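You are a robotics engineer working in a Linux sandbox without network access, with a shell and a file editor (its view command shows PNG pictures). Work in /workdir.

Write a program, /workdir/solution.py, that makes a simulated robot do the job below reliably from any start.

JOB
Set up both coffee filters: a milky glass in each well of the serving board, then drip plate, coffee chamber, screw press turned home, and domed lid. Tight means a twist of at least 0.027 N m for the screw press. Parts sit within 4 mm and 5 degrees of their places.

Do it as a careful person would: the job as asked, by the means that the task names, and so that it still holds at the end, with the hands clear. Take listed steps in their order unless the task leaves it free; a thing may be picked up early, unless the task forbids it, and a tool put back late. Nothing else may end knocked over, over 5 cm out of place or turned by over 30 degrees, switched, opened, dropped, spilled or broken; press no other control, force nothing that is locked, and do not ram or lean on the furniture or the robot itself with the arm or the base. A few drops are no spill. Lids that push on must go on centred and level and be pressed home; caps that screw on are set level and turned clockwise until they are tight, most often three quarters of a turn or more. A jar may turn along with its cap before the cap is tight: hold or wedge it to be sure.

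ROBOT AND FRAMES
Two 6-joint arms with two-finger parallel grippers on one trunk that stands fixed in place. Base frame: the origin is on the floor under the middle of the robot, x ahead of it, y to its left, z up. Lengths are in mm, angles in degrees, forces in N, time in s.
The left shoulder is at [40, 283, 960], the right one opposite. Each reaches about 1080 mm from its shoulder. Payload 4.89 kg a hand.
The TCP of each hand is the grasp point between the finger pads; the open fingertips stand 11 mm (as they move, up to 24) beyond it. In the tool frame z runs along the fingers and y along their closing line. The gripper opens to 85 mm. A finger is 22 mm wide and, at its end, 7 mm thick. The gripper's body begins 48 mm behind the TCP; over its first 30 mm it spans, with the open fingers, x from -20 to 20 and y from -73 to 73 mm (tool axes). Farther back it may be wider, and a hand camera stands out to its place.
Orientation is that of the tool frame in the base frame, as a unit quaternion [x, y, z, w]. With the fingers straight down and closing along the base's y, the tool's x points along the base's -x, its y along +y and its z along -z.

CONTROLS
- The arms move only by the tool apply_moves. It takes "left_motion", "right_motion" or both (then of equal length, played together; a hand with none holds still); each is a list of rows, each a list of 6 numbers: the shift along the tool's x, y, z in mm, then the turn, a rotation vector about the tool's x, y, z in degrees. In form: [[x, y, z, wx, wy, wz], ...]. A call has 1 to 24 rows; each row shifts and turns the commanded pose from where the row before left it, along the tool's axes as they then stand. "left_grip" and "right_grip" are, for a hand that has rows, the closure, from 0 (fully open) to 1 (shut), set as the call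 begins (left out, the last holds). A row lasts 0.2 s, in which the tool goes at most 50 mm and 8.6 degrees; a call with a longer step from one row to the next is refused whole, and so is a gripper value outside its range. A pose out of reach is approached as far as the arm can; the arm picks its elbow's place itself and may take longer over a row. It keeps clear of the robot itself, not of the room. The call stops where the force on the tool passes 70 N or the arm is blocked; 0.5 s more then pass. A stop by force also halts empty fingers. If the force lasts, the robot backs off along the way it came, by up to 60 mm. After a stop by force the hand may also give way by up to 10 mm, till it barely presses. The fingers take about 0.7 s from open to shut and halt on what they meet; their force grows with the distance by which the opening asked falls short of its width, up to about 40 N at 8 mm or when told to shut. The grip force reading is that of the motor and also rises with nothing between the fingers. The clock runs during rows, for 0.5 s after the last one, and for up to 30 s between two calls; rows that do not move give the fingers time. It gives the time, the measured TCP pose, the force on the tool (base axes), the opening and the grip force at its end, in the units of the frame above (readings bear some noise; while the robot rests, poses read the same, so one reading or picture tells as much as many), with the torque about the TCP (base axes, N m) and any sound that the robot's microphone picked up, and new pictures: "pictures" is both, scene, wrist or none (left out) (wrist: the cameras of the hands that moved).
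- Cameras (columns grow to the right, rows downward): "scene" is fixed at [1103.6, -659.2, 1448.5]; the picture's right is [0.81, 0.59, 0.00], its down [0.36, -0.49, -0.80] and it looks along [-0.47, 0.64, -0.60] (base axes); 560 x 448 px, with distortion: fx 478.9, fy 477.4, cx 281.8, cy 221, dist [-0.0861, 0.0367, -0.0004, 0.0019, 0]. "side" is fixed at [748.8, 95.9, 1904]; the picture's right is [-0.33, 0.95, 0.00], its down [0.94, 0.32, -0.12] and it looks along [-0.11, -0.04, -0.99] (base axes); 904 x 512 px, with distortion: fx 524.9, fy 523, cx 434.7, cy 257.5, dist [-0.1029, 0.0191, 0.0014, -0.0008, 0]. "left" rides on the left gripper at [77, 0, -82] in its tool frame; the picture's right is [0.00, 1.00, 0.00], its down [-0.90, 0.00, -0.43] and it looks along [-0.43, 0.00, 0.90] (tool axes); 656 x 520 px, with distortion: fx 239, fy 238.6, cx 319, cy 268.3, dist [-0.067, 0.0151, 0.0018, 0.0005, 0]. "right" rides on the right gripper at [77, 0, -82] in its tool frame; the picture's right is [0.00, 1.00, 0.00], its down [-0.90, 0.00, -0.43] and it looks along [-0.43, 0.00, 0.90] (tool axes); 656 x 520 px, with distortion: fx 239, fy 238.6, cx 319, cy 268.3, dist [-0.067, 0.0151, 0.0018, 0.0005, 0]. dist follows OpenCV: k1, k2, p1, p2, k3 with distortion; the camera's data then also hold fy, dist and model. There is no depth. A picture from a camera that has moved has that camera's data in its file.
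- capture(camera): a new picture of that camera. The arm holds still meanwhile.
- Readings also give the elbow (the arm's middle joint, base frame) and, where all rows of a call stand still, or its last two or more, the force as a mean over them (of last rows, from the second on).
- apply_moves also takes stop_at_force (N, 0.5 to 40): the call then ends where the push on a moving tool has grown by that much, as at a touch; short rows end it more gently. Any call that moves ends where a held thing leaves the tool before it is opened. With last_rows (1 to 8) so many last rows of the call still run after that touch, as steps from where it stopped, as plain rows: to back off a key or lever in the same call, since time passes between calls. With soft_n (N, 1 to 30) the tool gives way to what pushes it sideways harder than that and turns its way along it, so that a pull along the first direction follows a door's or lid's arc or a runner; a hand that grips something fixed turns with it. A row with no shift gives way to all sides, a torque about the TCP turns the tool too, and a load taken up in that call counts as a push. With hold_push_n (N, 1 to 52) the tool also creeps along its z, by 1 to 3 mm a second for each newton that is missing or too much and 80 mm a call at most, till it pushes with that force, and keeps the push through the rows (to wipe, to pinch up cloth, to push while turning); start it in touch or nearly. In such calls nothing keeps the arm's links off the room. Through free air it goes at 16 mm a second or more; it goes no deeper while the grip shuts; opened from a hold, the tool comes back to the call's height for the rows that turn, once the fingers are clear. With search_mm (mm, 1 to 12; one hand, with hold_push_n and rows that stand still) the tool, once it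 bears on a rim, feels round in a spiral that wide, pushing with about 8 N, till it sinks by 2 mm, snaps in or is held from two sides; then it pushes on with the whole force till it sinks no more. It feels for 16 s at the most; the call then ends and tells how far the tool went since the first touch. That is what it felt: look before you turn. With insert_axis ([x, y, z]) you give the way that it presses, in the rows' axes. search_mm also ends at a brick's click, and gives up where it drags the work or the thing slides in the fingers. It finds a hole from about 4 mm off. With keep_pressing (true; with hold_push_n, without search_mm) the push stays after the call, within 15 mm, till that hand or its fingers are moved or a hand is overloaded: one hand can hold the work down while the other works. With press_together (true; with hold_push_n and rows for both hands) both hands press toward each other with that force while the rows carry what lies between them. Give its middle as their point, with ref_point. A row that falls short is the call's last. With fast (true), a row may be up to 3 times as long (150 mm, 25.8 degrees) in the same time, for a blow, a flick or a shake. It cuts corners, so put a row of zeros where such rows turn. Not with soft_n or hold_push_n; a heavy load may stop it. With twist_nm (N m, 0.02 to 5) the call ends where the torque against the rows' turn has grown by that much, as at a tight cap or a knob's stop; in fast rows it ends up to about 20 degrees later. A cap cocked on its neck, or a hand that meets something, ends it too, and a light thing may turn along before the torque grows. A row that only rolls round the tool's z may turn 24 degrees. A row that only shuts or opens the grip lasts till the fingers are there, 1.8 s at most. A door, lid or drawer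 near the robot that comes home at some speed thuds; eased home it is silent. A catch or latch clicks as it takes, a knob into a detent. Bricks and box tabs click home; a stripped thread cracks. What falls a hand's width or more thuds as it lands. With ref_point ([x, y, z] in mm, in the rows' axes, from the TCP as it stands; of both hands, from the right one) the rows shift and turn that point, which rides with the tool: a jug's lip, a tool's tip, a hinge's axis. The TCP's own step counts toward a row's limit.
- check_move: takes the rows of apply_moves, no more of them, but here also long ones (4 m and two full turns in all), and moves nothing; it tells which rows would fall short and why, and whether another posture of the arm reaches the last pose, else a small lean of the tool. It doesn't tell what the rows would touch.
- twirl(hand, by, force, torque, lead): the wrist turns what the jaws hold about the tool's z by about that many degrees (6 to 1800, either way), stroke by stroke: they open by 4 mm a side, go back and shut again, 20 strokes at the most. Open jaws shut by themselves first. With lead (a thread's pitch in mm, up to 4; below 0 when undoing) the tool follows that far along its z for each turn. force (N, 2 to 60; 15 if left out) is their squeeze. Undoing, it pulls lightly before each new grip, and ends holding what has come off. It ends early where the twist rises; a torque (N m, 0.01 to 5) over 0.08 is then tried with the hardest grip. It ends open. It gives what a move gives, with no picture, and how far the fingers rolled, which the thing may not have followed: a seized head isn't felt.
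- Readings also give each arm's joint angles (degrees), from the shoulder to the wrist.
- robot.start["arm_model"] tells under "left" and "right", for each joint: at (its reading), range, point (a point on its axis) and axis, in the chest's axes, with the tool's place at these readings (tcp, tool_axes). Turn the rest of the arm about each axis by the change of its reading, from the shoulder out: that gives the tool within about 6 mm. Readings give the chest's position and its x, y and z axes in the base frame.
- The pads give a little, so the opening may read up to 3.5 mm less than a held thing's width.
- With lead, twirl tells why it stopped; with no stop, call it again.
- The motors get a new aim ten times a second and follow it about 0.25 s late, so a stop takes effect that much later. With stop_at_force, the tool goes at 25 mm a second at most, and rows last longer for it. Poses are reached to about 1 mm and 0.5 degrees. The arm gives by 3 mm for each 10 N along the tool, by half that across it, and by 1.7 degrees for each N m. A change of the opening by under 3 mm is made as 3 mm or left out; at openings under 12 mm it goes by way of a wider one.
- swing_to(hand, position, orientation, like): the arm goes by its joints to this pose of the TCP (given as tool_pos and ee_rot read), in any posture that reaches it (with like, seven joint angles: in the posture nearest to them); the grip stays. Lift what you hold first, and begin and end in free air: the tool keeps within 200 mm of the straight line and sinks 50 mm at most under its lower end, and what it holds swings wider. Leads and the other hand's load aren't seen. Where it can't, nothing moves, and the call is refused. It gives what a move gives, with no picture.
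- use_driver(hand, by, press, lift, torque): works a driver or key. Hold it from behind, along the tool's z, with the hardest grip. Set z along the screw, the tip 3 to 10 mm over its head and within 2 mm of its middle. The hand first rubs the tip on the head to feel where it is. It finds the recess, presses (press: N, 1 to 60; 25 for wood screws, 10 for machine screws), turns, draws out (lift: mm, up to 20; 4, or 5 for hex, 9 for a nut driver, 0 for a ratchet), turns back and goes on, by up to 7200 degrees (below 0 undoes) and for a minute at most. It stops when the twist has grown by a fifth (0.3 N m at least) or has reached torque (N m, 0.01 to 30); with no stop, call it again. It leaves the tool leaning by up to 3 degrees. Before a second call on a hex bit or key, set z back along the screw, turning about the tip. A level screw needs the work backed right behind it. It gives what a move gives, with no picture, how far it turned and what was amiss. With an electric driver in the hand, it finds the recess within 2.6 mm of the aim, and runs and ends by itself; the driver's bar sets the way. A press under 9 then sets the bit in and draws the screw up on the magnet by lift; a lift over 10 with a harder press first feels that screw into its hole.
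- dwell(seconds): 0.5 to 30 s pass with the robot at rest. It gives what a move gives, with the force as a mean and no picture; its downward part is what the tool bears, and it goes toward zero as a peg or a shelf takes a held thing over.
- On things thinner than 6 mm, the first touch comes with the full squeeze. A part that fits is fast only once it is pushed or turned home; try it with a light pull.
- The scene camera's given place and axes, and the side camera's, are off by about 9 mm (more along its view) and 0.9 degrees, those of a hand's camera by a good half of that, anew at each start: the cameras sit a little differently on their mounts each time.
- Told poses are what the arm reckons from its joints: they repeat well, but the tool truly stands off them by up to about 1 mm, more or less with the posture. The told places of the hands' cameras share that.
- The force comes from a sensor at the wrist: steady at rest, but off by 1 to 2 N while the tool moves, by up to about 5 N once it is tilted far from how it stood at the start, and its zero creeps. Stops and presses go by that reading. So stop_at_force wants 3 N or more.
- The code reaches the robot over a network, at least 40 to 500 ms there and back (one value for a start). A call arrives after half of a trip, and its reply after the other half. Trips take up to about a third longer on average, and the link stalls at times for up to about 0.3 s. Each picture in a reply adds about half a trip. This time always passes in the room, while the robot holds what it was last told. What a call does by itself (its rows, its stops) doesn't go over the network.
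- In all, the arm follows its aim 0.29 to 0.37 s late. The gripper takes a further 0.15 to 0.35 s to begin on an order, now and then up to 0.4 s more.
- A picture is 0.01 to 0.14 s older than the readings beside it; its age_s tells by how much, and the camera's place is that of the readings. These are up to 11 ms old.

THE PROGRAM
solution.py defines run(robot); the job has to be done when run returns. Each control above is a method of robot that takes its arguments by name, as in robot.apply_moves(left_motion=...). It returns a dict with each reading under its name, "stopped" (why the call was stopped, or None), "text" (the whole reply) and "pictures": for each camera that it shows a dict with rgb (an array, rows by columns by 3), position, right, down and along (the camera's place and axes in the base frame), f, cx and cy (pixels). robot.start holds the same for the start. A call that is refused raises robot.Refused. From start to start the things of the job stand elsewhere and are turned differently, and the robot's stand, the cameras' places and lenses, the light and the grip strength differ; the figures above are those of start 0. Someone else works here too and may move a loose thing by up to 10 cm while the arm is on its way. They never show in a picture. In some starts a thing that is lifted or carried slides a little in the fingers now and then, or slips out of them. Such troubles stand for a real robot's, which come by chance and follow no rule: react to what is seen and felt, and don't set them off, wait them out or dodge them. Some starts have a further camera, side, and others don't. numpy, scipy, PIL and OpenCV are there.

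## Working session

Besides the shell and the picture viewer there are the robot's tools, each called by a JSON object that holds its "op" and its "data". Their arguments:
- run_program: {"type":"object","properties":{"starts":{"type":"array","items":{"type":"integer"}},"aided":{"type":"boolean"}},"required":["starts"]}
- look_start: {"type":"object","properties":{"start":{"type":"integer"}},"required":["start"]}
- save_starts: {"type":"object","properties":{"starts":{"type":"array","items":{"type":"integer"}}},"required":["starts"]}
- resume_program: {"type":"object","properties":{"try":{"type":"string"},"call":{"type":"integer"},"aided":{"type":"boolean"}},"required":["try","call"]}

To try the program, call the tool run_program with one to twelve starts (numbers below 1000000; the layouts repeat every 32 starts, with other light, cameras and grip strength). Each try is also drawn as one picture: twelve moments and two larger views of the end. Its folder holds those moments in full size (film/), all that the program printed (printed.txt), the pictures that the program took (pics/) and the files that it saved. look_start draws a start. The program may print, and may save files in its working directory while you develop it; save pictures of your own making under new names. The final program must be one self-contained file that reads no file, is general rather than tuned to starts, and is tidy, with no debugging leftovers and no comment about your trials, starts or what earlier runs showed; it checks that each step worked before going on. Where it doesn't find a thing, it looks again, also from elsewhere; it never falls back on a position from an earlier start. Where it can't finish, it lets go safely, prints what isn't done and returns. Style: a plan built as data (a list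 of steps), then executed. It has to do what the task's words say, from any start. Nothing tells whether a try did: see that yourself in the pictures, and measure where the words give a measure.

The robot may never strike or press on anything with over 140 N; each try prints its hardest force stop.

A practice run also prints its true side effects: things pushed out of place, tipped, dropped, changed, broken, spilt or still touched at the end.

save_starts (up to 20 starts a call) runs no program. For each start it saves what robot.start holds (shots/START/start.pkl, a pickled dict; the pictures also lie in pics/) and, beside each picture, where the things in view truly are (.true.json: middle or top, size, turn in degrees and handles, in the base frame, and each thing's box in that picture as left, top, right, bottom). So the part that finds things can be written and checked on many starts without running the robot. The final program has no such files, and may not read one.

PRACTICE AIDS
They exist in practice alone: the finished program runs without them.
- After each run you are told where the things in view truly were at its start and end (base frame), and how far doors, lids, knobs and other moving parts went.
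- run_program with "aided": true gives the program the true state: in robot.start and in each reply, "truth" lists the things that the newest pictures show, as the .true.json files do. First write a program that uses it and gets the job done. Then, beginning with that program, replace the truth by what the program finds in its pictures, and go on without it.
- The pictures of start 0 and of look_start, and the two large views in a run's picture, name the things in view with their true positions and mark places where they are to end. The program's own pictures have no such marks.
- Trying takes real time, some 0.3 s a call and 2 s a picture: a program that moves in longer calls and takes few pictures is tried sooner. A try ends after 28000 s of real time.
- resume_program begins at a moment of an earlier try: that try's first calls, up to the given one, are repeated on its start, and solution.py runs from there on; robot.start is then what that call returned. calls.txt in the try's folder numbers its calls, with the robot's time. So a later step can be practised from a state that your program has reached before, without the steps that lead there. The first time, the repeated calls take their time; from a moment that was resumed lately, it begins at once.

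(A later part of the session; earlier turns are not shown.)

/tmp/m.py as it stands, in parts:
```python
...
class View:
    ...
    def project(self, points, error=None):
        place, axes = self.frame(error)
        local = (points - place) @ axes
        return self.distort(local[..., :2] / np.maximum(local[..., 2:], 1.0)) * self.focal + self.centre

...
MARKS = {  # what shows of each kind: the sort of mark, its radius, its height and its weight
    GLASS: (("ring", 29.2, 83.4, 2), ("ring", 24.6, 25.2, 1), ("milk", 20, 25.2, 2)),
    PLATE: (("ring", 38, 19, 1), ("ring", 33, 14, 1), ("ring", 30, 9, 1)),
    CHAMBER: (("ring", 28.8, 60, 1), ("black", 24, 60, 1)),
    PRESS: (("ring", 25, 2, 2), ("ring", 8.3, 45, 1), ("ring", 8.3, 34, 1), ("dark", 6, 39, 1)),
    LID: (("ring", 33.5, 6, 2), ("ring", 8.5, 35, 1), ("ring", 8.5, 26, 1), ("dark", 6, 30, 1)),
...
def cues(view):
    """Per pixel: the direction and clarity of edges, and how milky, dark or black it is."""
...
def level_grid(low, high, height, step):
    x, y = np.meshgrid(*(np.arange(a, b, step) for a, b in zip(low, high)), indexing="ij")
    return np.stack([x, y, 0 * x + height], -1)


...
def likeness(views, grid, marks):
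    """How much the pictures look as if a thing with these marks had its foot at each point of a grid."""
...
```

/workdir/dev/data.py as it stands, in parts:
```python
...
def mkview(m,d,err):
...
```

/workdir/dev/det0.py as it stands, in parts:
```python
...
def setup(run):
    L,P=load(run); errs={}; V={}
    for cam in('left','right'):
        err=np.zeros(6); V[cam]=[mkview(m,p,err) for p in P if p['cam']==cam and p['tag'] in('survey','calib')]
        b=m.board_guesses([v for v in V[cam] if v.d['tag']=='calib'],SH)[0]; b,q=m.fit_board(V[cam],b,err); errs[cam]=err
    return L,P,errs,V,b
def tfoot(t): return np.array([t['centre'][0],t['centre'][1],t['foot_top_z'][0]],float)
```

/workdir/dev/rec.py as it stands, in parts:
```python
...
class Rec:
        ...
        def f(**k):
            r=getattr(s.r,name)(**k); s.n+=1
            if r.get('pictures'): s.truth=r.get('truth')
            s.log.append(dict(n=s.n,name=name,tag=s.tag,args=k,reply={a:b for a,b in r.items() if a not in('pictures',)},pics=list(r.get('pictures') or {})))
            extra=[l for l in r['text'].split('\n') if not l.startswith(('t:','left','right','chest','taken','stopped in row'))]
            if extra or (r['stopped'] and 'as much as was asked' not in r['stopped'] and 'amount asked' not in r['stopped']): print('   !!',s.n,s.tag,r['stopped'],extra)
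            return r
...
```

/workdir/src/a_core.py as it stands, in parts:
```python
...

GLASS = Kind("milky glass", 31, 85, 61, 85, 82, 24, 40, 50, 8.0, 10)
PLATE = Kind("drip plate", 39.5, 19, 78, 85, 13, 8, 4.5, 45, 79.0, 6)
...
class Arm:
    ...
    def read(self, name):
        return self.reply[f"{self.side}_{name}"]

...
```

```bash
cd /workdir; cat src/b_view.py
```

```text
# ---------------------------------------------------------------- pictures

CAMERA_SLACK = np.array([5, 5, 5, 0.5, 0.5, 0.5])


class View:
    """A picture and its camera. The error is how the camera sits off its told place and axes."""

    def __init__(self, picture, error):
        self.rgb = np.asarray(picture["rgb"], np.float32)
        self.told_place = np.array(picture["position"], float)
        self.told_axes = orthonormal(np.array([picture["right"], picture["down"], picture["along"]], float).T)
        self.focal = np.array([picture["f"], picture.get("fy", picture["f"])])
        self.centre = np.array([picture["cx"], picture["cy"]])
        self.distortion = np.array(picture.get("dist", np.zeros(5)), float)
        self.error = error
        self.smooth = cv2.GaussianBlur(self.rgb, (0, 0), 0.7)
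        self.clear = np.pad(np.ones(np.subtract(self.rgb.shape[:2], 8), np.float32), 4)
        self.hand = None

    def frame(self, error=None):
        error = self.error if error is None else error
        turn = Rotation.from_rotvec(error[3:], degrees=True).as_matrix()
        return self.told_place + self.told_axes @ error[:3], self.told_axes @ turn

    def distort(self, flat):
        k1, k2, p1, p2, k3 = self.distortion
        x, y = flat[..., 0], flat[..., 1]
        square = np.minimum(x * x + y * y, 4.0)
        radial = 1 + square * (k1 + square * (k2 + square * k3))
        return np.stack([x * radial + 2 * p1 * x * y + p2 * (square + 2 * x * x),
                         y * radial + p1 * (square + 2 * y * y) + 2 * p2 * x * y], -1)

    def project(self, points, error=None):
        place, axes = self.frame(error)
        local = (points - place) @ axes
        return self.distort(local[..., :2] / np.maximum(local[..., 2:], 1.0)) * self.focal + self.centre

    def rays(self, pixels):
        seen = flat = (np.asarray(pixels, float) - self.centre) / self.focal
        for _ in range(8):
            flat = flat + seen - self.distort(flat)
        rays = np.concatenate([flat, np.ones_like(flat[..., :1])], -1) @ self.frame()[1].T
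        return rays / np.linalg.norm(rays, axis=-1, keepdims=True)

    def on_level(self, pixels, height):
        """Where the rays of pixels meet a level plane."""
        place, rays = self.frame()[0], self.rays(pixels)
        return place + rays * ((height - place[2]) / np.minimum(rays[..., 2], -1e-3))[..., None]

    def cover(self, balls):
        """Marks what is hidden behind balls that ride on the hand."""
        place, axes = self.hand
        centres = place + balls[:, :3] @ axes.T - self.frame()[0]
        distances = np.linalg.norm(centres, axis=1)
        ahead = centres @ self.frame()[1][:, 2] > balls[:, 3] + 10
        rows, columns = self.clear.shape
        rays = self.rays(np.stack(np.meshgrid(np.arange(1.5, columns, 4), np.arange(1.5, rows, 4)), -1))
        hidden = rays @ centres[ahead].T > np.sqrt(distances[ahead] ** 2 - (balls[ahead, 3] + 1.5) ** 2)
        hidden = cv2.morphologyEx(hidden.any(-1).astype(np.uint8), cv2.MORPH_CLOSE, np.ones((7, 7), np.uint8))
        self.clear *= cv2.resize(1 - hidden.astype(np.float32), (columns, rows))

    def edges(self, points, tangents, sense, reach):
        """Looks up to reach pixels across a predicted contour for its edge.

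        The sense is 1 or -1 for a step that is brighter outside or inside, 0 for any step and 2 for a
        bright line. Returns the edge's pixels, the contour's normals and a weight for each.
        """
        pixels = self.project(points)
        along = self.project(points + 0.1 * tangents) - pixels
        normals = along[:, ::-1] * [-1, 1] / (np.linalg.norm(along, axis=1, keepdims=True) + 1e-9)
        offsets = np.arange(-reach - 1, reach + 1.01, 0.125)
        profiles = sample(self.smooth, pixels[:, None] + offsets[:, None] * normals[:, None], cv2.INTER_CUBIC)
        if sense == 2:
            strength = np.mean(2 * profiles[:, 8:-8] - profiles[:, 16:] - profiles[:, :-16], -1)
        else:
            slope = profiles[:, 12:-4] - profiles[:, 4:-12]
            strength = sense * slope.mean(-1) if sense else np.sqrt(np.mean(slope ** 2, -1))
        offsets = offsets[8:-8]
        best = np.argmax(strength * (1 - 0.3 * (offsets / reach) ** 2), axis=1)
        peak = np.maximum(strength[np.arange(len(best)), best], 0)
        weights = peak ** 2 / (peak ** 2 + 36) * (abs(offsets[best]) < reach - 0.1) * self.shows(points)
        return pixels + offsets[best, None] * normals, normals, weights

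    def shows(self, points):
        return sample(self.clear, self.project(points)[None])[0] > 0.9


def sample(image, pixels, interpolation=cv2.INTER_LINEAR):
    return cv2.remap(image, np.clip(pixels, -9, 9999).astype(np.float32), None, interpolation)


def ring(radius, height, count=48):
    """Points and tangents of a level circle, counter-clockwise."""
    angles = np.arange(count) * 2 * np.pi / count
    outward = np.stack([np.cos(angles), np.sin(angles), 0 * angles], -1)
    return radius * outward + height * UP, np.cross(UP, outward)


# ---------------------------------------------------------------- finding the board

def board_corners(board):
    """The corners of a board given as x, y, the height of the counter and its turn; the upper four first."""
    along = np.array([np.cos(np.radians(board[3])), np.sin(np.radians(board[3])), 0])
    return np.array([board[:3] + a * BOARD_LENGTH / 2 * along + b * BOARD_WIDTH / 2 * np.cross(UP, along) + z * UP
                     for z in (BOARD_HEIGHT, 0) for a, b in ((1, 1), (-1, 1), (-1, -1), (1, -1))])


def wood_patches(view):
    """The outlines of the red-brown patches in a picture."""
    red, green, blue = np.moveaxis(np.log(cv2.GaussianBlur(view.rgb, (0, 0), 0.8) + 6), -1, 0)
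    warm, yellow = red - green - np.median(red - green), green - blue - np.median(green - blue)
    wood = (warm > 0.17) & (warm < 0.9) & (yellow > -0.15) & (yellow < 0.45)
    wood = cv2.morphologyEx(wood.astype(np.uint8), cv2.MORPH_OPEN, np.ones((3, 3), np.uint8))
    outlines, _ = cv2.findContours(wood, cv2.RETR_EXTERNAL, cv2.CHAIN_APPROX_NONE)
    return [outline[:, 0].astype(float) for outline in outlines if cv2.contourArea(outline) > 250]


def overlap(outline, corners):
    """How well an outline fills the hull of some pixels: intersection over union."""
    hulls = [cv2.convexHull(points.astype(np.float32)) for points in (outline, corners)]
    shared = cv2.intersectConvexConvex(*hulls)[0]
    areas = [cv2.contourArea(hull) for hull in hulls]
    return shared / (sum(areas) - shared + 1) * cv2.contourArea(outline.astype(np.float32)) / areas[0]


def board_guesses(views, shoulders):
    """Places where red-brown patches have the board's shape and size, the likeliest first."""
    patches = [wood_patches(view) for view in views]
    angles = np.radians(np.arange(0, 360, 15))
    sides = np.array([np.cos(angles), np.sin(angles)])

    def matches(board):
        for view, outlines in zip(views, patches):
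            corners = view.project(board_corners(board))
            fits = [overlap(outline, corners) for outline in outlines]
            if fits and max(fits) > 0.3:
                yield max(fits), view, outlines[int(np.argmax(fits))]

    guesses = []
    for view, outlines in zip(views, patches):
        for outline in outlines:
            flat = view.on_level(outline, view.told_place[2] - 500)[:, :2]
            middle, size, turn = cv2.minAreaRect(flat.astype(np.float32))
            if not 1.5 < max(size) / (min(size) + 1) < 3:
                continue
            scale = 1.04 * BOARD_LENGTH / max(size)
            board = np.r_[view.told_place + scale * np.r_[middle - view.told_place[:2], -500] - BOARD_HEIGHT * UP,
                          turn + 90 * (size[0] < size[1])]
            for _ in range(3):
                seen = [(v, np.max(o @ sides, axis=0) + 0.5) for _, v, o in matches(board)]
                if seen:
                    board = least_squares(lambda b: np.concatenate(
                        [np.max(v.project(board_corners(b)) @ sides, axis=0) - reach for v, reach in seen]),
                        board, loss="soft_l1", max_nfev=15).x
            guesses.append((sum(max(0, fit - 0.6) for fit, _, _ in matches(board)), board))
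    guesses.sort(key=lambda guess: -guess[0])
    return [board for fit, board in guesses
            if fit > 0.1 and np.min(np.linalg.norm(shoulders - board[:3], axis=1)) < 1100]


def wells_of(board):
    along = np.array([np.cos(np.radians(board[3])), np.sin(np.radians(board[3])), 0])
    return np.array([board[:3] + side * WELL_SPACING / 2 * along for side in (-1, 1)])


def board_contour(board):
    """Points and tangents along the rims of the wells and the upper edges of the board."""
    rim, tangents = ring(WELL_RADIUS, BOARD_HEIGHT)
    contours = [(well + rim, tangents) for well in wells_of(board)]
    corners = board_corners(board)[:4]
    for start, end in zip(corners, np.roll(corners, -1, axis=0)):
        points = start + np.linspace(0.06, 0.94, 24)[:, None] * (end - start)
        contours.append((points, np.tile((end - start) / np.linalg.norm(end - start), (24, 1))))
    return tuple(np.vstack(part) for part in zip(*contours))


def fit_board(views, board, error=None):
    """Fits the board to its edges; given the views' shared camera error, fits that too, in place.

    Returns the board and the share of its visible contour that lies on an edge.
    """
    def misses(guess, found):
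        points, trial = board_contour(guess[:4])[0], None if error is None else guess[4:]
        return np.concatenate([np.sum((view.project(points, trial) - pixels) * normals, 1) * weights
                               for view, (pixels, normals, weights) in zip(views, found)])

    def residuals(guess, found):
        return np.r_[misses(guess, found), 0.3 * guess[4:] / CAMERA_SLACK[:len(guess) - 4]]

    guess = np.r_[board, [] if error is None else error]
    for reach in (9, 7, 5, 3, 2, 1.5, 1.5):
        found = [view.edges(*board_contour(guess[:4]), 0, reach) for view in views]
        guess = least_squares(residuals, guess, args=(found,), loss="cauchy", f_scale=reach / 5, max_nfev=12).x
        if error is not None:
            error[:] = guess[4:]
    weights = np.concatenate([weights for _, _, weights in found])
    visible = sum(view.shows(board_contour(guess[:4])[0]).sum() for view in views)
    return guess[:4], np.sum((abs(misses(guess, found)) < 0.6 * weights) & (weights > 0.3)) / max(visible, 50)
```

```bash
cd /workdir; cat src/c_find.py
```

```text
# ---------------------------------------------------------------- finding the parts

MARKS = {  # what shows of each kind: the sort of mark, its radius, its height and its weight
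    GLASS: (("ring", 29.2, 83.4, 2), ("ring", 24.6, 25.2, 1), ("milk", 20, 25.2, 2)),
    PLATE: (("ring", 38, 19, 1), ("ring", 33, 14, 1), ("ring", 30, 9, 1)),
    CHAMBER: (("ring", 28.8, 60, 1), ("black", 24, 60, 1)),
    PRESS: (("ring", 25, 2, 2), ("ring", 8.3, 45, 1), ("ring", 8.3, 34, 1), ("dark", 6, 39, 1)),
    LID: (("ring", 33.5, 6, 2), ("ring", 8.5, 35, 1), ("ring", 8.5, 26, 1), ("dark", 6, 30, 1)),
}

USUAL_LIKENESS = {GLASS: 0.75, PLATE: 0.75, CHAMBER: 0.88, PRESS: 0.6, LID: 0.6}


def cues(view):
    """Per pixel: the direction and clarity of edges, and how milky, dark or black it is."""
    across, down = (cv2.Sobel(view.smooth, cv2.CV_32F, *order, scale=1 / 8) for order in ((1, 0), (0, 1)))
    tensor = np.stack([np.mean(a * b, -1) for a, b in ((across, across), (across, down), (down, down))], -1)
    tensor = cv2.GaussianBlur(tensor, (0, 0), 0.9)
    energy = tensor[..., 0] + tensor[..., 2]
    usual = np.median(view.smooth[view.clear > 0.9], axis=0)
    red, green, blue = np.moveaxis(np.log((view.smooth + 4) / (usual + 4)), -1, 0)
    step = lambda value, middle, width: np.clip(0.5 + (value - middle) / width, 0, 1)
    return {"ring": tensor / (energy + 3 * np.median(energy) + 1)[..., None],
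            "milk": step(green - blue, 0.11, 0.1) * step(-abs(red - green), -0.12, 0.1) * step(green, -0.5, 0.3),
            "dark": step(-green, 0.4, 0.5), "black": step(-green, 0.9, 0.6)}


def level_cue(view, grid, sort):
    """A cue at the points of a level grid, and which points are in view. Edges come as doubled angles."""
    pixels = view.project(grid).astype(np.float32)
    clear, cue = sample(view.clear, pixels), sample(cues(view)[sort], pixels)
    if sort != "ring":
        return cue * clear, clear
    by_x, by_y = np.gradient(pixels, axis=(0, 1))
    form = lambda a, b: (cue[..., 0] * a[..., 0] * b[..., 0] + cue[..., 2] * a[..., 1] * b[..., 1]
                         + cue[..., 1] * (a[..., 0] * b[..., 1] + a[..., 1] * b[..., 0]))
    xx, xy, yy = form(by_x, by_x), form(by_x, by_y), form(by_y, by_y)
    return (xx - yy + 2j * xy) * (clear * (cue[..., 0] + cue[..., 2]) / (xx + yy + 1e-6)), clear


def pooled_cue(views, grid, sort):
    """A cue summed over the views, and the sum of their weights; steep views weigh more."""
    total, weight = np.zeros(grid.shape[:2], np.complex64), np.zeros(grid.shape[:2], np.float32)
    for view in views:
        away = view.frame()[0] - grid
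        steep = np.maximum(0, away[..., 2] / np.linalg.norm(away, axis=-1) - 0.35) / 0.65
        inside = np.nonzero(steep)
        if inside[0].size > 100:
            window = tuple(slice(max(0, index.min() - 1), index.max() + 2) for index in inside)
            cue, clear = level_cue(view, grid[window], sort)
            total[window] += steep[window] * cue
            weight[window] += steep[window] * clear
    return total, weight


def mark_map(cue, step, sort, radius):
    """How well a ring or a disc shows in a pooled cue, with its middle at each point of the grid."""
    total, weight = cue
    span = np.arange(-np.ceil(radius / step) - 2, np.ceil(radius / step) + 3) * step
    spots = span[:, None] + 1j * span
    kernel = np.exp(-((abs(spots) - radius) / step) ** 2) if sort == "ring" else 1.0 * (abs(spots) < radius)
    spread = lambda image, weights: cv2.filter2D(image, -1, weights / kernel.sum(), borderType=cv2.BORDER_CONSTANT)
    doubled = kernel * np.exp(2j * np.angle(spots) * (sort == "ring"))
    shown = spread(total.real.copy(), doubled.real) + spread(total.imag.copy(), doubled.imag)
    return shown / np.maximum(spread(weight, kernel), 0.3)


def peaks(scores, least, size):
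    return zip(*np.nonzero((scores > least) & (scores == maximum_filter(scores, size))))


def level_grid(low, high, height, step):
    x, y = np.meshgrid(*(np.arange(a, b, step) for a, b in zip(low, high)), indexing="ij")
    return np.stack([x, y, 0 * x + height], -1)


def dome(radius, shoulder, top):
    angles = np.radians(np.arange(0, 80, 5))
    return [(radius, 0), *zip(radius * np.cos(angles), shoulder + (top - shoulder) * np.sin(angles))]


CONTOURS = {  # the outlines of each kind: a profile of radii and heights, and the sense of its edge
    GLASS: (([(29.3, 83.5)], 2), ([(24.6, 25.5)], -1)),
    PLATE: (([(37.3, 19)], 1), ([(33, 14)], -1)),
    CHAMBER: (([(28.3, 60)], 1),),
    PRESS: (([(25.1, 3)], 0), ([(8, 32), (8, 45.7)], 1)),
    LID: ((dome(32.8, 3, 24.7), 0), ([(8.3, 26), (8.2, 35.8)], 1)),
}


def silhouette(profile, eye):
    """Points and tangents of the outline of a round body, as seen from a place in its own frame."""
    radii, heights = np.array(profile, float).T
    outward, tangents = ring(1.0, 0.0, 24 if radii.max() < 15 else 60)
    outermost = np.argmax((radii - (outward @ eye)[:, None]) / (eye[2] - heights), axis=1)
    return radii[outermost, None] * outward + heights[outermost, None] * UP, tangents


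def tilted(tilt):
    return Rotation.from_rotvec([*tilt, 0], degrees=True).as_matrix()


def fit_part(views, contours, foot, slack=(0.05, 0.05), tilt=(0, 0), reaches=(3, 2, 1.5, 1.5)):
    """Fits a part to its edges. The slack is how far its height and its tilt may differ from those given.

    Returns its foot, its tilt, and the share of its visible outlines that lies on an edge.
    """
    def misses(guess, found):
        return np.concatenate([np.sum((view.project(guess[:3] + points @ tilted(guess[3:]).T) - pixels) * normals, 1)
                               * weights for view, points, pixels, normals, weights in found])

    start = guess = np.r_[foot, tilt].astype(float)
    stiffness = 1 / np.array([20, 20, slack[0], slack[1], slack[1]])
    for reach in reaches:
        found, visible, axes = [], 0, tilted(guess[3:])
        for view, (profile, sense) in itertools.product(views, contours):
            points, tangents = silhouette(profile, (view.frame()[0] - guess[:3]) @ axes)
            found.append((view, points, *view.edges(guess[:3] + points @ axes.T, tangents @ axes.T, sense, reach)))
            visible += view.shows(guess[:3] + points @ axes.T).sum()
        for _ in range(3):
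            miss = misses(guess, found)
            trust = 1 / np.sqrt(1 + (miss / (reach / 4)) ** 2)
            slopes = np.stack([misses(guess + step, found) - miss for step in 0.1 * np.eye(5)], 1) / 0.1
            guess = guess - np.linalg.lstsq(np.vstack([slopes * trust[:, None], np.diag(stiffness)]),
                                            np.r_[miss * trust, stiffness * (guess - start)], rcond=None)[0]
    weights = np.concatenate([entry[-1] for entry in found])
    on_edge = (abs(misses(guess, found)) < 0.7 * weights) & (weights > 0.15)
    return guess[:3], guess[3:], on_edge.sum() / max(visible, 25)


def likeness(views, grid, marks):
    """How much the pictures look as if a thing with these marks had its foot at each point of a grid."""
    step, total = grid[1, 0, 0] - grid[0, 0, 0], 0
    for sort, radius, height, weight in marks:
        shown = mark_map(pooled_cue(views, grid + height * UP, sort), step, sort, radius)
        total = total + weight * np.log(np.maximum(shown, 0.01))
    return np.exp(total / sum(mark[3] for mark in marks))


def find_parts(views, low, high, top, least=0.3):
    """The parts that stand on the counter within a rectangle, each with its score, the clearest first."""
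    grid, candidates, found = level_grid(low - 45, high + 45, top, 1.5), [], []
    for kind in KINDS:
        scores = likeness(views, grid, MARKS[kind])
        candidates += [(scores[index] / USUAL_LIKENESS[kind], Part(kind, grid[index])) for index in peaks(scores, least, 21)]
    for score, part in sorted(candidates, key=lambda entry: -entry[0]):
        if np.all((low < part.foot[:2]) & (part.foot[:2] < high)) and all(gap_between(part, other) > -12 for _, other in found):
            part.foot, _, support = fit_part(views, CONTOURS[part.kind], part.foot)
            found.append((score, part)); part.support = support
    return found


def gap_between(one, other):
    return np.linalg.norm((one.foot - other.foot)[:2]) - one.kind.radius - other.kind.radius


def find_rims(views, low, high, top, taken):
    """Level rims of any size, as rows of x, y, radius and top: the bowls, dishes and glasses on the counter."""
    step, radii, candidates, rims = 3.0, np.arange(27, 100, 3), [], []
    grid = level_grid(low, high, top, step)
    for height in range(15, 150, 5):
        total, weight = pooled_cue(views, grid + height * UP, "ring")
        maps = np.array([mark_map((total, weight + 0.3), step, "ring", radius) for radius in radii])
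        candidates += [(maps[:, i, j].max(), *grid[i, j, :2], radii[maps[:, i, j].argmax()], top + height)
                       for i, j in peaks(maps.max(0), 0.3, 9)]
    for _, x, y, radius, height in sorted(candidates, reverse=True):
        if all(np.hypot(x - other[0], y - other[1]) > radius + other[2] - 15 for other in (*rims, *taken)):
            patch = level_grid(np.array([x, y]) - radius - 9, np.array([x, y]) + radius + 10, height, step)
            middle = slice(len(patch) // 2 - 1, len(patch) // 2 + 2)
            scores = [mark_map(pooled_cue([view], patch, "ring"), step, "ring", radius)[middle, middle].max() for view in views]
            if sorted(scores)[-2] > 0.35:
                rims.append((x, y, radius + 2, height + 5))
    return np.reshape(rims, (-1, 4))
```

```bash
cd /workdir; cat dev/aided2.py; cat dev/rec.py; cat dev/data.py dev/det0.py; cat /tmp/t5.py
```

```text
def true_part(rec,name,near):
    T=[t for t in rec.truth if t['name']==name]
    if not T: return None
    return min(T,key=lambda t:np.linalg.norm(np.array(t['centre'])-np.r_[near[:2],near[2]+20]))
def tfoot(t): return np.array([t['centre'][0],t['centre'][1],t['foot_top_z'][0]],float)
def gaze(arm,target,turn,lean,distance):
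    pose=np.array([0,0,0,arm.heading(target)+turn,lean],float); A=tool_axes(pose)
    pose[:3]=target-A@(np.array([77,0,-82.])+distance*np.array([-0.2,0,0.98]))
    return arm.unwound(arm.within_reach(pose,12))

def load_balls(kind,offset,lean):
    A=tool_axes(np.array([0,0,0,0,lean],float))
    pts=np.vstack([ring(r,z,n)[0] for z in np.arange(10,kind.height,16) for r,n in((kind.radius-10,10),(kind.radius/2-8,4))])
    return np.c_[(pts-offset)@A,np.full(len(pts),10.)]
def seat(world,kind,w):
    st=world.stacks[w]
    if not st: return np.r_[world.wells[w],world.top+kind.rise]
    under=st[-2] if kind is LID else st[-1]
    return under.foot+kind.rise*UP
def plan_move(arm,world,part,target,stack):
    kind=part.kind; best=None
    turns=np.arange(-165,166,15.)
    for lean in sorted(np.arange(-kind.max_lean,kind.max_lean+1,5.),key=abs):
        if best and best[0]<abs(lean): break
        off=grip_offset(kind,lean); cost=[];P=[]
        for foot,lift,op,wo in ((part.foot,100-kind.floor,kind.opening,[part]),(target,kind.entry+30,min(85,kind.width+20),[part]+stack)):
            poses=hand_at(foot,off,arm.heading(foot)+turns,lean)
            spare=np.minimum(arm.spare(poses),arm.spare(raised(poses,lift)))
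            gap=arm.clearance(poses,op,world.obstacles(wo))
            cost.append(np.where((spare<3)|(gap<2),1e4,0)+np.maximum(0,25-spare)*0.8+np.maximum(0,20-gap)*2+0.03*abs(turns)); P.append(poses)
        C=cost[0][:,None]+cost[1][None]+0.03*abs(turns[:,None]-turns[None])+abs(lean)+max(0,lean-10)*0.5
        i,j=np.unravel_index(C.argmin(),C.shape)
        if best is None or C[i,j]<best[0]: best=(C[i,j],arm,part,P[0][i],P[1][j])
    return best
def park(arm):
    goal=np.array([430,0.9*arm.base[1],1120,0,0.])
    if np.linalg.norm(arm.pose[:3]-goal[:3])>10: arm.travel(goal)
def run(robot):
    rec=Rec(robot)
    try: job(rec)
    finally: rec.save()

def sight_pose(arm,place,kind,rim):
    a=np.radians(np.arange(0,360,30)); best=None
    poses=np.vstack([raised(place,kind.entry+35)+r*np.c_[np.cos(a),np.sin(a),0*a,0*a,0*a] for r in(45,70,95)])
    centres,radii=arm.balls(poses,kind.width,arm.load)
    eye=poses[:,:3]+tool_axes(poses)@np.array([77,0,-82.])
    rays=rim[None]-eye[:,None]; rays/=np.linalg.norm(rays,axis=-1,keepdims=True)
    c=centres-eye[:,None]; d2=np.sum(c*c,-1)-radii**2
    hidden=(np.einsum('npi,nbi->npb',rays,c)>np.sqrt(np.maximum(d2,0))[:,None])&(d2>900)[:,None]
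    cost=hidden.any(-1).mean(1)*100+30*(1+rays[...,2].mean(1))+0.05*np.linalg.norm(poses[:,:2]-place[:2],axis=1)+1000*(arm.spare(poses)<3)
    return poses[np.argmin(cost)]
def job(rec):
    world=World(top=800.); arms=[Arm(rec,s,world) for s in('left','right')]
    for t in rec.start['truth']:
        for k in KINDS:
            if k.name==t['name']: world.loose.append(Part(k,tfoot(t)))
    SH=np.array([a.base for a in arms])
    fixed=[View(p,np.zeros(6)) for c,p in rec.start['pictures'].items() if c in('scene','side')]
    board=board_guesses(fixed,SH)[0]; print('guess',np.round(board))
    world.wells=wells_of(board)[:,:2]
    def use(arm):
        for o in arms:
            if o is not arm: park(o)
    def look(arm,goal,tag,**k):
        rec.tag=tag; st=arm.travel(goal,look=True,**k); v=arm.view(); arm.settle(v); rec.tag=''; return v
    first=True
    for arm in sorted(arms,key=lambda a:np.linalg.norm(a.base-board[:3])):
        use(arm); V=[]
        V.append(look(arm,gaze(arm,board[:3],0,15,360 if first else 230),'calib'))
        if first: board=board_guesses(V+fixed,SH)[0]; print('second',np.round(board)); first=False
        c=board[:2]; u=np.array([np.cos(np.radians(board[3])),np.sin(np.radians(board[3]))]); v=np.array([-u[1],u[0]])
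        d=v*np.sign(v@[1,-1]); e=np.array([-d[1],d[0]])
        world.clutter=np.array([[*(c+a*d+b*e),r,800+h] for a,b,r,h in((195,-250,85,66),(195,-70,70,55),(170,105,85,35),(145,275,34,95))])
        for turn,lean in((90,0),(160,-30),(-90,0)):
            V.append(look(arm,gaze(arm,board[:3]+17*UP,turn,lean,230),'calib'))
        for s in(-360,-120,120,360):
            tg=np.r_[c+s*u,800]
            if min(arms,key=lambda a:np.linalg.norm(a.base-tg)) is arm:
                far=np.linalg.norm(arm.base-tg)
                V.append(look(arm,gaze(arm,tg,0,np.clip((far-800)/6,0,20),310),'survey'))
        board,q=fit_board(V,board_guesses(V[:4],SH)[0],arm.camera_error); print(arm.side,np.round(board,1),round(q,2),np.round(arm.camera_error,2))
        world.wells=wells_of(board)[:,:2]
    for kind in KINDS:
      for w in (0,1):
        target=seat(world,kind,w); stack=world.stacks[w]
        def best_for(p,w): return min((plan_move(a,world,p,seat(world,kind,w),world.stacks[w]) for a in arms),key=lambda b:b[0]+0.03*np.linalg.norm(b[3][:2]-b[4][:2])+0.02*np.linalg.norm(b[4][:2]-b[1].base[:2]))
        cands=[p for p in world.loose if p.kind is kind]
        part=min(cands,key=lambda p:np.linalg.norm(p.foot[:2]-world.wells[w])-np.linalg.norm(p.foot[:2]-world.wells[1-w]))
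        for attempt in range(6):
            cost,arm,_,pick,place=best_for(part,w)
            use(arm)
            print(kind.name,w,arm.side,'cost %.0f'%cost,np.round(pick),np.round(place))
            def moved(where):
                t=true_part(rec,kind.name,part.foot); m=np.linalg.norm(tfoot(t)-part.foot); part.foot=tfoot(t)
                if m>3: print('   MOVED at',where,m,t['tilt'])
                return m>3
            look(arm,raised(pick,110-kind.floor),'hover '+kind.name,opening=kind.opening)
            if moved('hover'): continue
            off=grip_offset(kind,pick[4]); pick=hand_at(part.foot,off,pick[3],pick[4])
            rec.tag='low '+kind.name
            arm.glide([raised(pick,kind.height-kind.floor+14)],look=True); arm.settle(arm.view())
            if moved('low'): arm.glide([raised(pick,100-kind.floor)]); continue
            rec.tag='down '+kind.name
            st=arm.glide([pick],5,stop_at_force=4,look=True); v=arm.view()
            if moved('grasp') or st:
                print('   stop',st); arm.glide([raised(pick,100-kind.floor)]); continue
            rec.tag='grip '+kind.name
            wd=arm.grip(0)
            def inhand():
                t=true_part(rec,kind.name,arm.pose[:3]-off); P=arm.pose
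                d=np.array(t['centre'])-[0,0,kind.height/2]-(hand_at(np.zeros(3),off,P[3],P[4])[:3]*-1+P[:3])
                a=np.radians(P[3]); return np.round([d[0]*np.cos(a)+d[1]*np.sin(a),-d[0]*np.sin(a)+d[1]*np.cos(a),d[2]],1),t['tilt'],d,t
            world.loose.remove(part); arm.load=load_balls(kind,off,pick[4])
            rec.tag='lift '+kind.name
            st=arm.glide([raised(pick,15)],8,look=True); arm.view(); msg='   grip %s lift %s %s'%(wd,*inhand()[:2])
            if not st:
                rec.tag='sight '+kind.name
                under=stack[-2] if kind is LID else stack[-1] if stack else None
                rim=under.foot+ring(under.kind.radius,under.kind.height,16)[0] if under else np.r_[world.wells[w],800]+ring(28.5,17,16)[0]
                st=arm.travel(sight_pose(arm,place,kind,rim),look=True); arm.view(); msg+=' sight %s %s'%inhand()[:2]
            if not st:
                rec.tag='over '+kind.name
                st=arm.glide([raised(place,kind.entry+35),raised(place,kind.entry+8)],20,look=True)
            v=arm.view(); ih=inhand(); print(msg,'over',arm.read('grip_width'),*ih[:2],st)
            if st or abs(arm.read('grip_width')-kind.width)>3.5 or np.linalg.norm(ih[0])>25:
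                print('   LOST',ih[3]); rec.tag='lost'; arm.call([[0.]*6]*5,look=True); arm.view(); t=true_part(rec,kind.name,part.foot); print('   now',t, arm.pose)
                arm.load=np.zeros((0,4)); part.foot=tfoot(t); world.loose.append(part)
                if t['tilt']>10: return
                arm.grip(kind.opening); arm.glide([raised(arm.pose,60)])
                continue
            arm.settle(v)
            if np.linalg.norm(ih[2])>2.5: place=place-np.r_[ih[2],0,0]; print('   SLID')
            rec.tag='set '+kind.name
            arm.glide([raised(place,kind.entry+4)],12)
            st=arm.glide([raised(place,-6)],2.5,stop_at_force=4); msg='   touch %.1f'%(arm.pose[2]-place[2])
            if kind in(PRESS,LID):
                st=arm.glide([raised(place,-16)],2.5,stop_at_force=14); msg+=' then %.1f'%(arm.pose[2]-place[2])
            arm.load=np.zeros((0,4))
            rec.tag='after '+kind.name
            arm.grip(min(85,kind.width+(10 if kind is PRESS else 20)))
            up=raised(arm.pose,kind.height-kind.floor+15)
            arm.glide(arm.within_reach(np.linspace(arm.pose,up,4)),20)
            arm.glide([arm.within_reach(raised(up,15))],20,look=True,opening=85); v=arm.view(); arm.settle(v)
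            t=true_part(rec,kind.name,target); part.foot=tfoot(t); stack.append(part); print(msg,'placed',np.round(part.foot-target,1),t['tilt'])
            if kind is PRESS: tighten(rec,arm,world,stack)
            break
    for a in arms: park(a)
def tighten(rec,arm,world,stack):
    rec.tag='turn'
    part=stack[-1]; off=grip_offset(PRESS,0); foot=np.r_[stack[-2].foot[:2],stack[-2].foot[2]+PRESS.rise-1.5]
    hd=arm.heading(foot); P=lambda turn,dz=0:hand_at(foot+dz*UP,off,hd+turn,0)
    print('   spare',arm.spare(P(0)))
    arm.grip(26)
    arm.glide([arm.within_reach(P(0,22))]); arm.glide([P(0,14),P(0)],8)
    def roll(a,b,dz,step=23,**k):
        n=int(np.ceil(abs(b-a)/step)); return arm.follow(np.linspace(P(a,dz),P(b,dz),n+1)[1:],**k)
    cur=0; depth=4; tot=0; out=[]
    for s in range(9):
        roll(cur,165,0); arm.grip(0); arm.glide([P(165,-depth)],4); f=arm.read('contact_force')[2]
        if abs(f-12)>2: depth=np.clip(depth*12/max(f,3),2,10); arm.glide([P(165,-depth)],4); f=arm.read('contact_force')[2]
        st=roll(165,-165,-depth,twist_nm=0.075)
        cur=arm.pose[3]-hd; tot+=165-cur; out.append((round(depth,1),f,round(tot),arm.read('tool_pos')[2]))
        if st and tot>1900: break
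        arm.glide([P(cur)],5); arm.grip(25)
    print('  ',' '.join('%s/%s/%s/%s'%o for o in out))
    arm.glide([P(cur)],5); arm.grip(25); roll(cur,0,0)
    rec.tag='after turn'
    arm.glide(arm.within_reach(np.linspace(P(0),P(0,25),4)),10); arm.glide([arm.within_reach(P(0,40))],20,look=True,opening=85); arm.settle(arm.view())
    for p in stack:
        t=true_part(rec,p.kind.name,p.foot); p.foot=tfoot(t); print('   ',p.kind.name[-5:],p.foot,t['tilt'],end='')
    print()
import pickle, json
class Rec:
    """records every call"""
    def __init__(s,robot):
        s.r=robot; s.start=robot.start; s.Refused=robot.Refused; s.log=[]; s.n=0; s.tag=''; s.truth=robot.start.get('truth')
        s.log.append(dict(n=0,name='start',tag='',reply={k:v for k,v in robot.start.items() if k!='pictures'},pics=list(robot.start['pictures'])))
    def __getattr__(s,name):
        def f(**k):
            r=getattr(s.r,name)(**k); s.n+=1
            if r.get('pictures'): s.truth=r.get('truth')
            s.log.append(dict(n=s.n,name=name,tag=s.tag,args=k,reply={a:b for a,b in r.items() if a not in('pictures',)},pics=list(r.get('pictures') or {})))
            extra=[l for l in r['text'].split('\n') if not l.startswith(('t:','left','right','chest','taken','stopped in row'))]
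            if extra or (r['stopped'] and 'as much as was asked' not in r['stopped'] and 'amount asked' not in r['stopped']): print('   !!',s.n,s.tag,r['stopped'],extra)
            return r
        return f
    def save(s): pickle.dump(s.log,open('log.pkl','wb'))
import pickle,json,cv2,numpy as np,glob,os
def load(run):
    L=pickle.load(open(f'{run}/log.pkl','rb')); out=[]
    files={c:sorted(glob.glob(f'{run}/pics/*_{c}.png'),key=lambda f:int(os.path.basename(f).split('_')[0])) for c in('left','right','scene','side')}
    last=L[0]['reply']
    for i,e in enumerate(L):
        if 'left_tool_pos' in e['reply']: last=e['reply']
        for cam in e['pics']:
            if not files[cam]: continue
            f=files[cam].pop(0)[:-4]
            out.append(dict(n=e['n'],tag=e['tag'],cam=cam,file=f,truth=e['reply'].get('truth'),reply=last))
    return L,out
def picture(d):
    j=json.load(open(d['file']+'.json')); j['rgb']=cv2.imread(d['file']+'.png')[...,::-1].copy(); return j
def mkview(m,d,err):
    from scipy.spatial.transform import Rotation
    v=m.View(picture(d),err)
    if d['cam'] in('left','right'):
        r=d['reply']; c=d['cam']
        v.hand=np.array(r[c+'_tool_pos'],float),Rotation.from_quat(r[c+'_ee_rot']).as_matrix()
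        v.cover(m.hand_balls(r[c+'_grip_width']))
    v.d=d
    return v
def draw(v,pts,col,im=None,sc=1):
    if im is None: im=cv2.resize((v.rgb*(0.5+0.5*v.clear[...,None])).astype(np.uint8),None,fx=sc,fy=sc,interpolation=cv2.INTER_CUBIC)
    for p in v.project(pts):
        if abs(p).max()<3000: cv2.circle(im,(int(((p[0]+.5)*sc-.5)*16),int(((p[1]+.5)*sc-.5)*16)),12,col,-1,cv2.LINE_AA,4)
    return im
import sys,time; sys.path[:0]=['/workdir/dev','/tmp']
from data import *; from mont import mont
import m; np.set_printoptions(suppress=True,precision=2,linewidth=200)
SH=np.array([[60,420,960],[60,-420,960.]])
def setup(run):
    L,P=load(run); errs={}; V={}
    for cam in('left','right'):
        err=np.zeros(6); V[cam]=[mkview(m,p,err) for p in P if p['cam']==cam and p['tag'] in('survey','calib')]
        b=m.board_guesses([v for v in V[cam] if v.d['tag']=='calib'],SH)[0]; b,q=m.fit_board(V[cam],b,err); errs[cam]=err
    return L,P,errs,V,b
def tfoot(t): return np.array([t['centre'][0],t['centre'][1],t['foot_top_z'][0]],float)
import sys; sys.path[:0]=['/workdir/dev']
from det0 import *
from collections import defaultdict
good=defaultdict(list); bad=defaultdict(list); miss=[]
names={k.name:k for k in m.KINDS}
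for run in sys.argv[1:]:
    L,P,errs,V,b=setup('/workdir/runs/'+run); V=V['left']+V['right']
    T=L[0]['reply']['truth']; tall=abs(np.sin(np.radians(b[3])))>.5; half=np.array([260,500] if tall else [500,260])
    t0=time.time(); F=m.find_parts(V,b[:2]-half,b[:2]+half,b[2])
    def ok(p,T): return any(t['name']==p.kind.name and np.linalg.norm(tfoot(t)-p.foot)<5 for t in T)
    print(run,'%.1fs'%(time.time()-t0),*['%s%s %.2f/%.2f'%('' if ok(p,T) else 'X ',p.kind.name[-4:],s,p.support) for s,p in F])
    taken=[(*p.foot[:2],p.kind.radius) for s,p in F if ok(p,T)]+[(*w[:2],50) for w in m.wells_of(b)]
    R=m.find_rims(V,b[:2]-half-60,b[:2]+half+60,b[2],taken); print('   rims',*['(%.0f,%.0f r%.0f h%.0f)'%(*(r[:2]-b[:2]),r[2],r[3]-b[2]) for r in R])
    for p in P:
        step=p['tag'].split(' ')[0]
        if step in('hover','low','down'):
            k=names[p['tag'].split(' ',1)[1]]; v=mkview(m,p,errs[p['cam']])
            t=min([t for t in p['truth'] if t['name']==k.name],key=lambda t:np.linalg.norm(np.array(t['centre'])-v.hand[0])); f=tfoot(t)
            F=m.find_parts([v],f[:2]-130,f[:2]+130,b[2]); hit=False
            for s,q in F:
                if ok(q,p['truth']):
                    if np.linalg.norm(q.foot-f)<5: hit=True; good[k.name,step].append((s,q.support))
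                    else: good[q.kind.name,'other'].append((s,q.support))
                elif min(np.linalg.norm(q.foot[:2]-w[:2]) for w in m.wells_of(b))>60: bad[q.kind.name].append((round(s,2),round(q.support,2),run[-2:],p['n']))
            if not hit: miss.append((run,p['n'],p['tag'],[(round(s,2),q.kind.name) for s,q in F if np.linalg.norm(q.foot-f)<30]))
for k in sorted(good): a=np.array(good[k]); print(k,len(a),'score',np.percentile(a[:,0],[0,20,50]),'supp',np.percentile(a[:,1],[0,20,50]))
for k in bad: print(k,len(bad[k]),[tuple(float(y) if i<2 else y for i,y in enumerate(x)) for x in sorted(bad[k],reverse=True)[:5]])
print(miss)
```

```bash
cd /workdir; cat dev/mont.py; cat src/a_core.py src/b_view.py src/c_find.py > /tmp/m.py; cat > /tmp/u1.py <<'E'
import sys; sys.path[:0]=['/workdir/dev']
from det0 import *
ims=[]
for run in ('014_start8','014_start9'):
    L,P,errs,V,b=setup('/workdir/runs/'+run)
    for p in P:
        if p['n'] in (30,31):
            v=mkview(m,p,errs[p['cam']])
            t=min([t for t in p['truth'] if t['name']=='milky glass'],key=lambda t:np.linalg.norm(np.array(t['centre'])-v.hand[0])); f=tfoot(t)
            c=m.cues(v)
            px=v.project(f+25*m.UP).astype(int)
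            usual=np.median(v.smooth[v.clear>0.9],axis=0)
            print(run,p['n'],p['tag'],f,px,v.smooth[px[1],px[0]],usual,np.log((v.smooth[px[1],px[0]]+4)/(usual+4)))
            g=m.level_grid(f[:2]-45,f[:2]+46,b[2],1.5)
            print([round(float(m.likeness([v],g,[k])[28:33,28:33].max()),2) for k in m.MARKS[m.GLASS]])
            ims.append(np.hstack([v.rgb,np.repeat(c['milk'][...,None]*255,3,-1)]).astype(np.uint8))
im=np.vstack([np.hstack(ims[:2]),np.hstack(ims[2:])])
cv2.imwrite('/workdir/v/a.png',cv2.resize(im,None,fx=0.65,fy=0.65)[...,::-1])
E
python3 /tmp/u1.py
```

```text
import cv2,numpy as np
def mont(ims,n,out,scale=1,labels=None):
    ims=[np.ascontiguousarray(i if i.ndim==3 else np.dstack([i]*3)).astype(np.uint8) for i in ims]
    if scale!=1: ims=[cv2.resize(i,None,fx=scale,fy=scale,interpolation=cv2.INTER_CUBIC if scale>1 else cv2.INTER_AREA) for i in ims]
    if labels:
        for i,l in zip(ims,labels): cv2.putText(i,str(l),(3,14),0,0.45,(255,255,0),1)
    H=max(i.shape[0] for i in ims);W=max(i.shape[1] for i in ims)
    ims=[np.pad(i,((0,H-i.shape[0]),(0,W-i.shape[1]),(0,0))) for i in ims]
    while len(ims)%n: ims.append(np.zeros_like(ims[0]))
    cv2.imwrite(out,np.vstack([np.hstack(ims[k:k+n]) for k in range(0,len(ims),n)])[...,::-1])
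014_start8 30 hover milky glass [794. 102. 800.] [316 224] [198.8 209.9 194.4] [127.45 123.56 114.36] [0.43 0.52 0.52]
[0.78, 0.8, 0.06]
014_start8 31 low milky glass [794. 102. 800.] [315 230] [187.84 200.11 181.62] [122.22 118.71 109.92] [0.42 0.51 0.49]
[0.77, 0.81, 0.04]
014_start9 30 hover milky glass [837. 209. 800.] [316 248] [253.84 249.06 230.24] [114.3  109.42  98.37] [0.78 0.8  0.83]
[0.87, 0.83, 0.01]
014_start9 31 low milky glass [837. 209. 800.] [313 254] [236.12 231.9  212.82] [104.88  99.98  89.71] [0.79 0.82 0.84]
[0.85, 0.78, 0.02]
```

View /workdir/v/a.png

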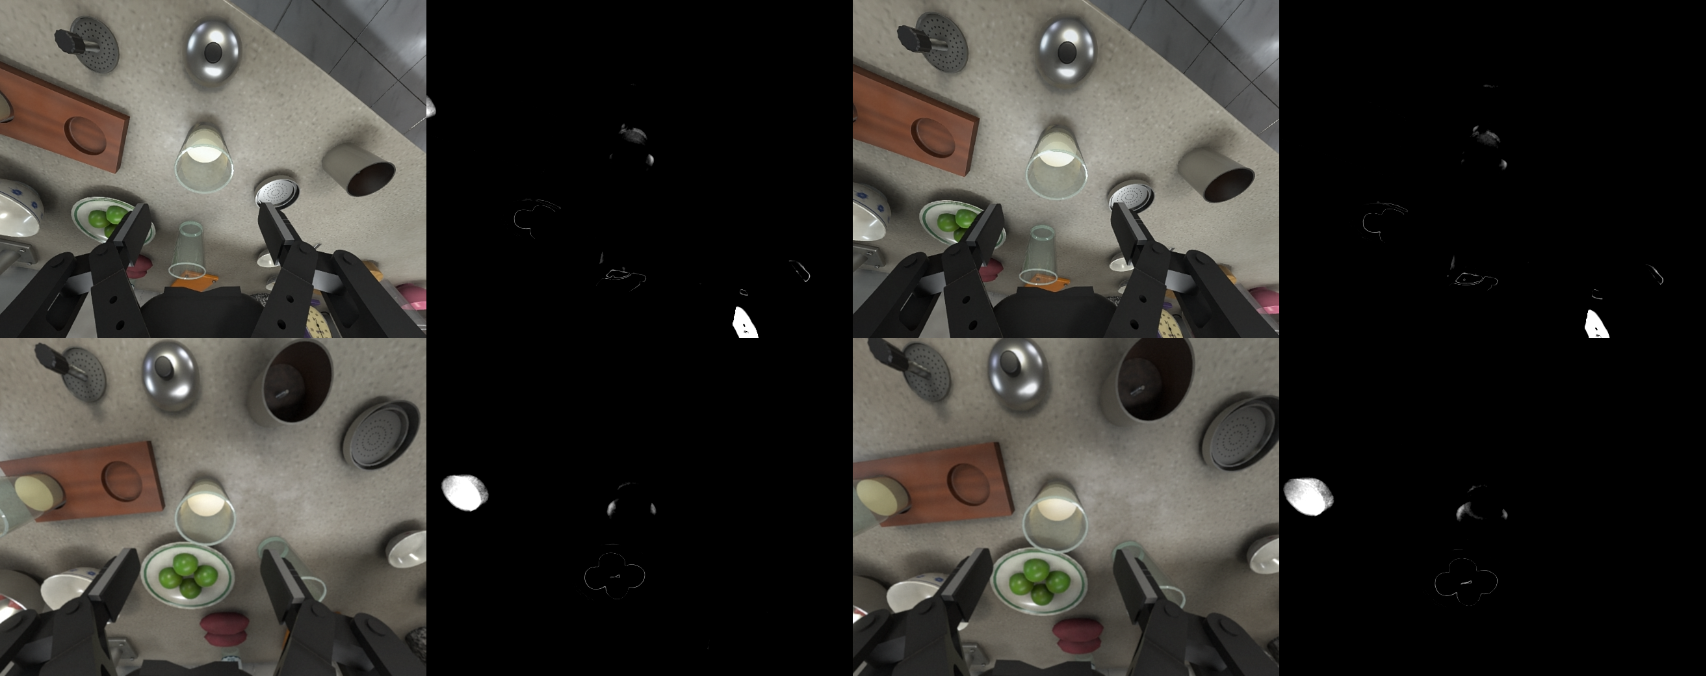

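```bash
cd /workdir; python3 - <<'E'
p='src/c_find.py'; s=open(p).read()
s=s.replace('''    return {"ring": tensor / (energy + 3 * np.median(energy) + 1)[..., None],
            "milk": step(green - blue, 0.11, 0.1) * step(-abs(red - green), -0.12, 0.1) * step(green, -0.5, 0.3),
''','''    creamy = step(green - blue, 0.11, 0.1) * step(-abs(red - green), -0.12, 0.1) * step(green, -0.5, 0.3)
    return {"ring": tensor / (energy + 3 * np.median(energy) + 1)[..., None],
            "milk": np.maximum(creamy, step(green, 0.25, 0.25)),
''')
open(p,'w').write(s)
E
cat src/a_core.py src/b_view.py src/c_find.py > /tmp/m.py; time python3 /tmp/t5.py 010_start0 014_start1 014_start8 014_start9
```

```text
010_start0 7.6s lass 1.08/0.69 mber 1.05/1.00  lid 1.02/0.90 late 1.01/0.71 ress 1.01/0.67 mber 0.98/0.60 ress 0.97/0.63 lass 0.91/0.54 late 0.88/0.57  lid 0.76/0.73 X mber 0.50/0.20 X late 0.49/0.23 X mber 0.44/0.23 X late 0.41/0.13 X mber 0.38/0.21 X mber 0.38/0.26 X mber 0.37/0.13
   rims (184,118 r80 h30) (199,-71 r74 h55) (151,508 r41 h30) (193,-248 r86 h70) (142,277 r32 h100)
014_start1 8.3s mber 1.05/0.84 ress 1.03/0.62 lass 1.03/0.74 mber 1.03/0.56  lid 1.02/0.79  lid 1.00/0.67 lass 0.99/0.62 ress 0.98/0.70 late 0.92/0.61 late 0.89/0.62 X lass 0.63/0.13 X lass 0.61/0.18 X lass 0.55/0.10 X late 0.49/0.23 X lass 0.49/0.21 X lass 0.48/0.23 X late 0.47/0.24 X lass 0.46/0.10 X lass 0.45/0.18 X lass 0.45/0.10 X lass 0.44/0.18 X late 0.42/0.15 X lass 0.42/0.11 X lass 0.42/0.10 X late 0.41/0.15 X mber 0.39/0.22
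   rims (118,-185 r80 h30) (-71,-194 r71 h60) (277,-146 r35 h95) (-251,-194 r86 h70)
014_start8 8.1s lass 1.15/0.84 mber 1.06/0.73 mber 1.05/0.70 ress 1.01/0.60  lid 1.01/0.75 ress 1.01/0.67 lass 0.98/0.76  lid 0.97/0.74 late 0.95/0.64 late 0.85/0.65 X late 0.49/0.24 X late 0.46/0.21 X lass 0.43/0.11 X late 0.40/0.13 X mber 0.37/0.22 X mber 0.34/0.13
   rims (184,121 r80 h30) (199,-71 r74 h55) (151,508 r41 h30) (142,274 r35 h100) (199,-251 r86 h65)
014_start9 8.9s lass 1.12/0.83 lass 1.10/0.84  lid 1.08/0.87 mber 1.05/0.77 ress 1.05/0.72 mber 1.04/0.73  lid 1.01/0.87 ress 1.00/0.74 late 0.96/0.59 late 0.88/0.67 X late 0.49/0.22 X late 0.47/0.22 X late 0.43/0.23 X late 0.41/0.13 X mber 0.40/0.21 X mber 0.40/0.16 X mber 0.35/0.17
   rims (184,121 r80 h30) (199,-71 r74 h55) (145,277 r35 h100) (154,508 r41 h30) (193,-248 r86 h70) (97,238 r32 h140)
('coffee chamber', 'down') 8 score [0.65 0.98 1.01] supp [0.87 0.89 0.97]
('coffee chamber', 'hover') 8 score [0.98 1.03 1.05] supp [0.97 1.   1.  ]
('coffee chamber', 'low') 6 score [1.02 1.04 1.07] supp [1. 1. 1.]
('coffee chamber', 'other') 7 score [0.74 0.86 0.97] supp [0.96 0.97 1.  ]
('domed lid', 'down') 6 score [0.75 0.77 0.88] supp [0.79 0.8  0.82]
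('domed lid', 'hover') 6 score [0.85 1.02 1.05] supp [0.8  0.87 0.92]
('domed lid', 'low') 4 score [0.85 0.94 1.01] supp [0.89 0.93 0.95]
('domed lid', 'other') 40 score [0.75 0.87 0.97] supp [0.58 0.77 0.83]
('drip plate', 'down') 8 score [0.66 0.95 0.98] supp [0.79 0.83 0.86]
('drip plate', 'hover') 8 score [0.98 0.99 1.01] supp [0.66 0.74 0.89]
('drip plate', 'low') 6 score [1.   1.05 1.06] supp [0.77 0.89 0.93]
('drip plate', 'other') 9 score [0.91 0.97 0.99] supp [0.89 0.91 0.93]
('milky glass', 'down') 8 score [0.82 1.04 1.1 ] supp [0.53 0.56 0.62]
('milky glass', 'hover') 9 score [1.04 1.13 1.15] supp [0.9  0.92 0.94]
('milky glass', 'low') 6 score [1.01 1.13 1.13] supp [0.81 0.91 0.92]
('screw press', 'down') 7 score [0.9  0.91 0.94] supp [0.61 0.62 0.65]
('screw press', 'hover') 7 score [0.67 0.78 0.87] supp [0.73 0.79 0.86]
('screw press', 'low') 5 score [0.74 0.79 0.81] supp [0.8  0.81 0.82]
('screw press', 'other') 16 score [0.69 0.89 1.04] supp [0.65 0.76 0.8 ]
drip plate 36 [(0.9100000262260437, 0.23, 't9', 69), (0.8799999952316284, 0.27, 't1', 80), (0.8399999737739563, 0.22, 't9', 70), (0.800000011920929, 0.25, 't1', 32), (0.7599999904632568, 0.32, 't1', 20)]
milky glass 59 [(0.6299999952316284, 0.18, 't1', 80), (0.6100000143051147, 0.19, 't1', 80), (0.5899999737739563, 0.17, 't8', 69), (0.5799999833106995, 0.27, 't1', 31), (0.5699999928474426, 0.28, 't1', 80)]
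coffee chamber 35 [(0.5899999737739563, 0.29, 't1', 68), (0.5600000023841858, 0.32, 't0', 56), (0.5299999713897705, 0.23, 't8', 42), (0.5299999713897705, 0.22, 't8', 43), (0.5199999809265137, 0.34, 't1', 81)]
domed lid 1 [(0.5099999904632568, 0.56, 't0', 194)]
screw press 2 [(0.6100000143051147, 0.29, 't8', 70), (0.5600000023841858, 0.41, 't9', 32)]
[]
real	1m51.446s
user	1m54.978s
sys	0m0.908s
```

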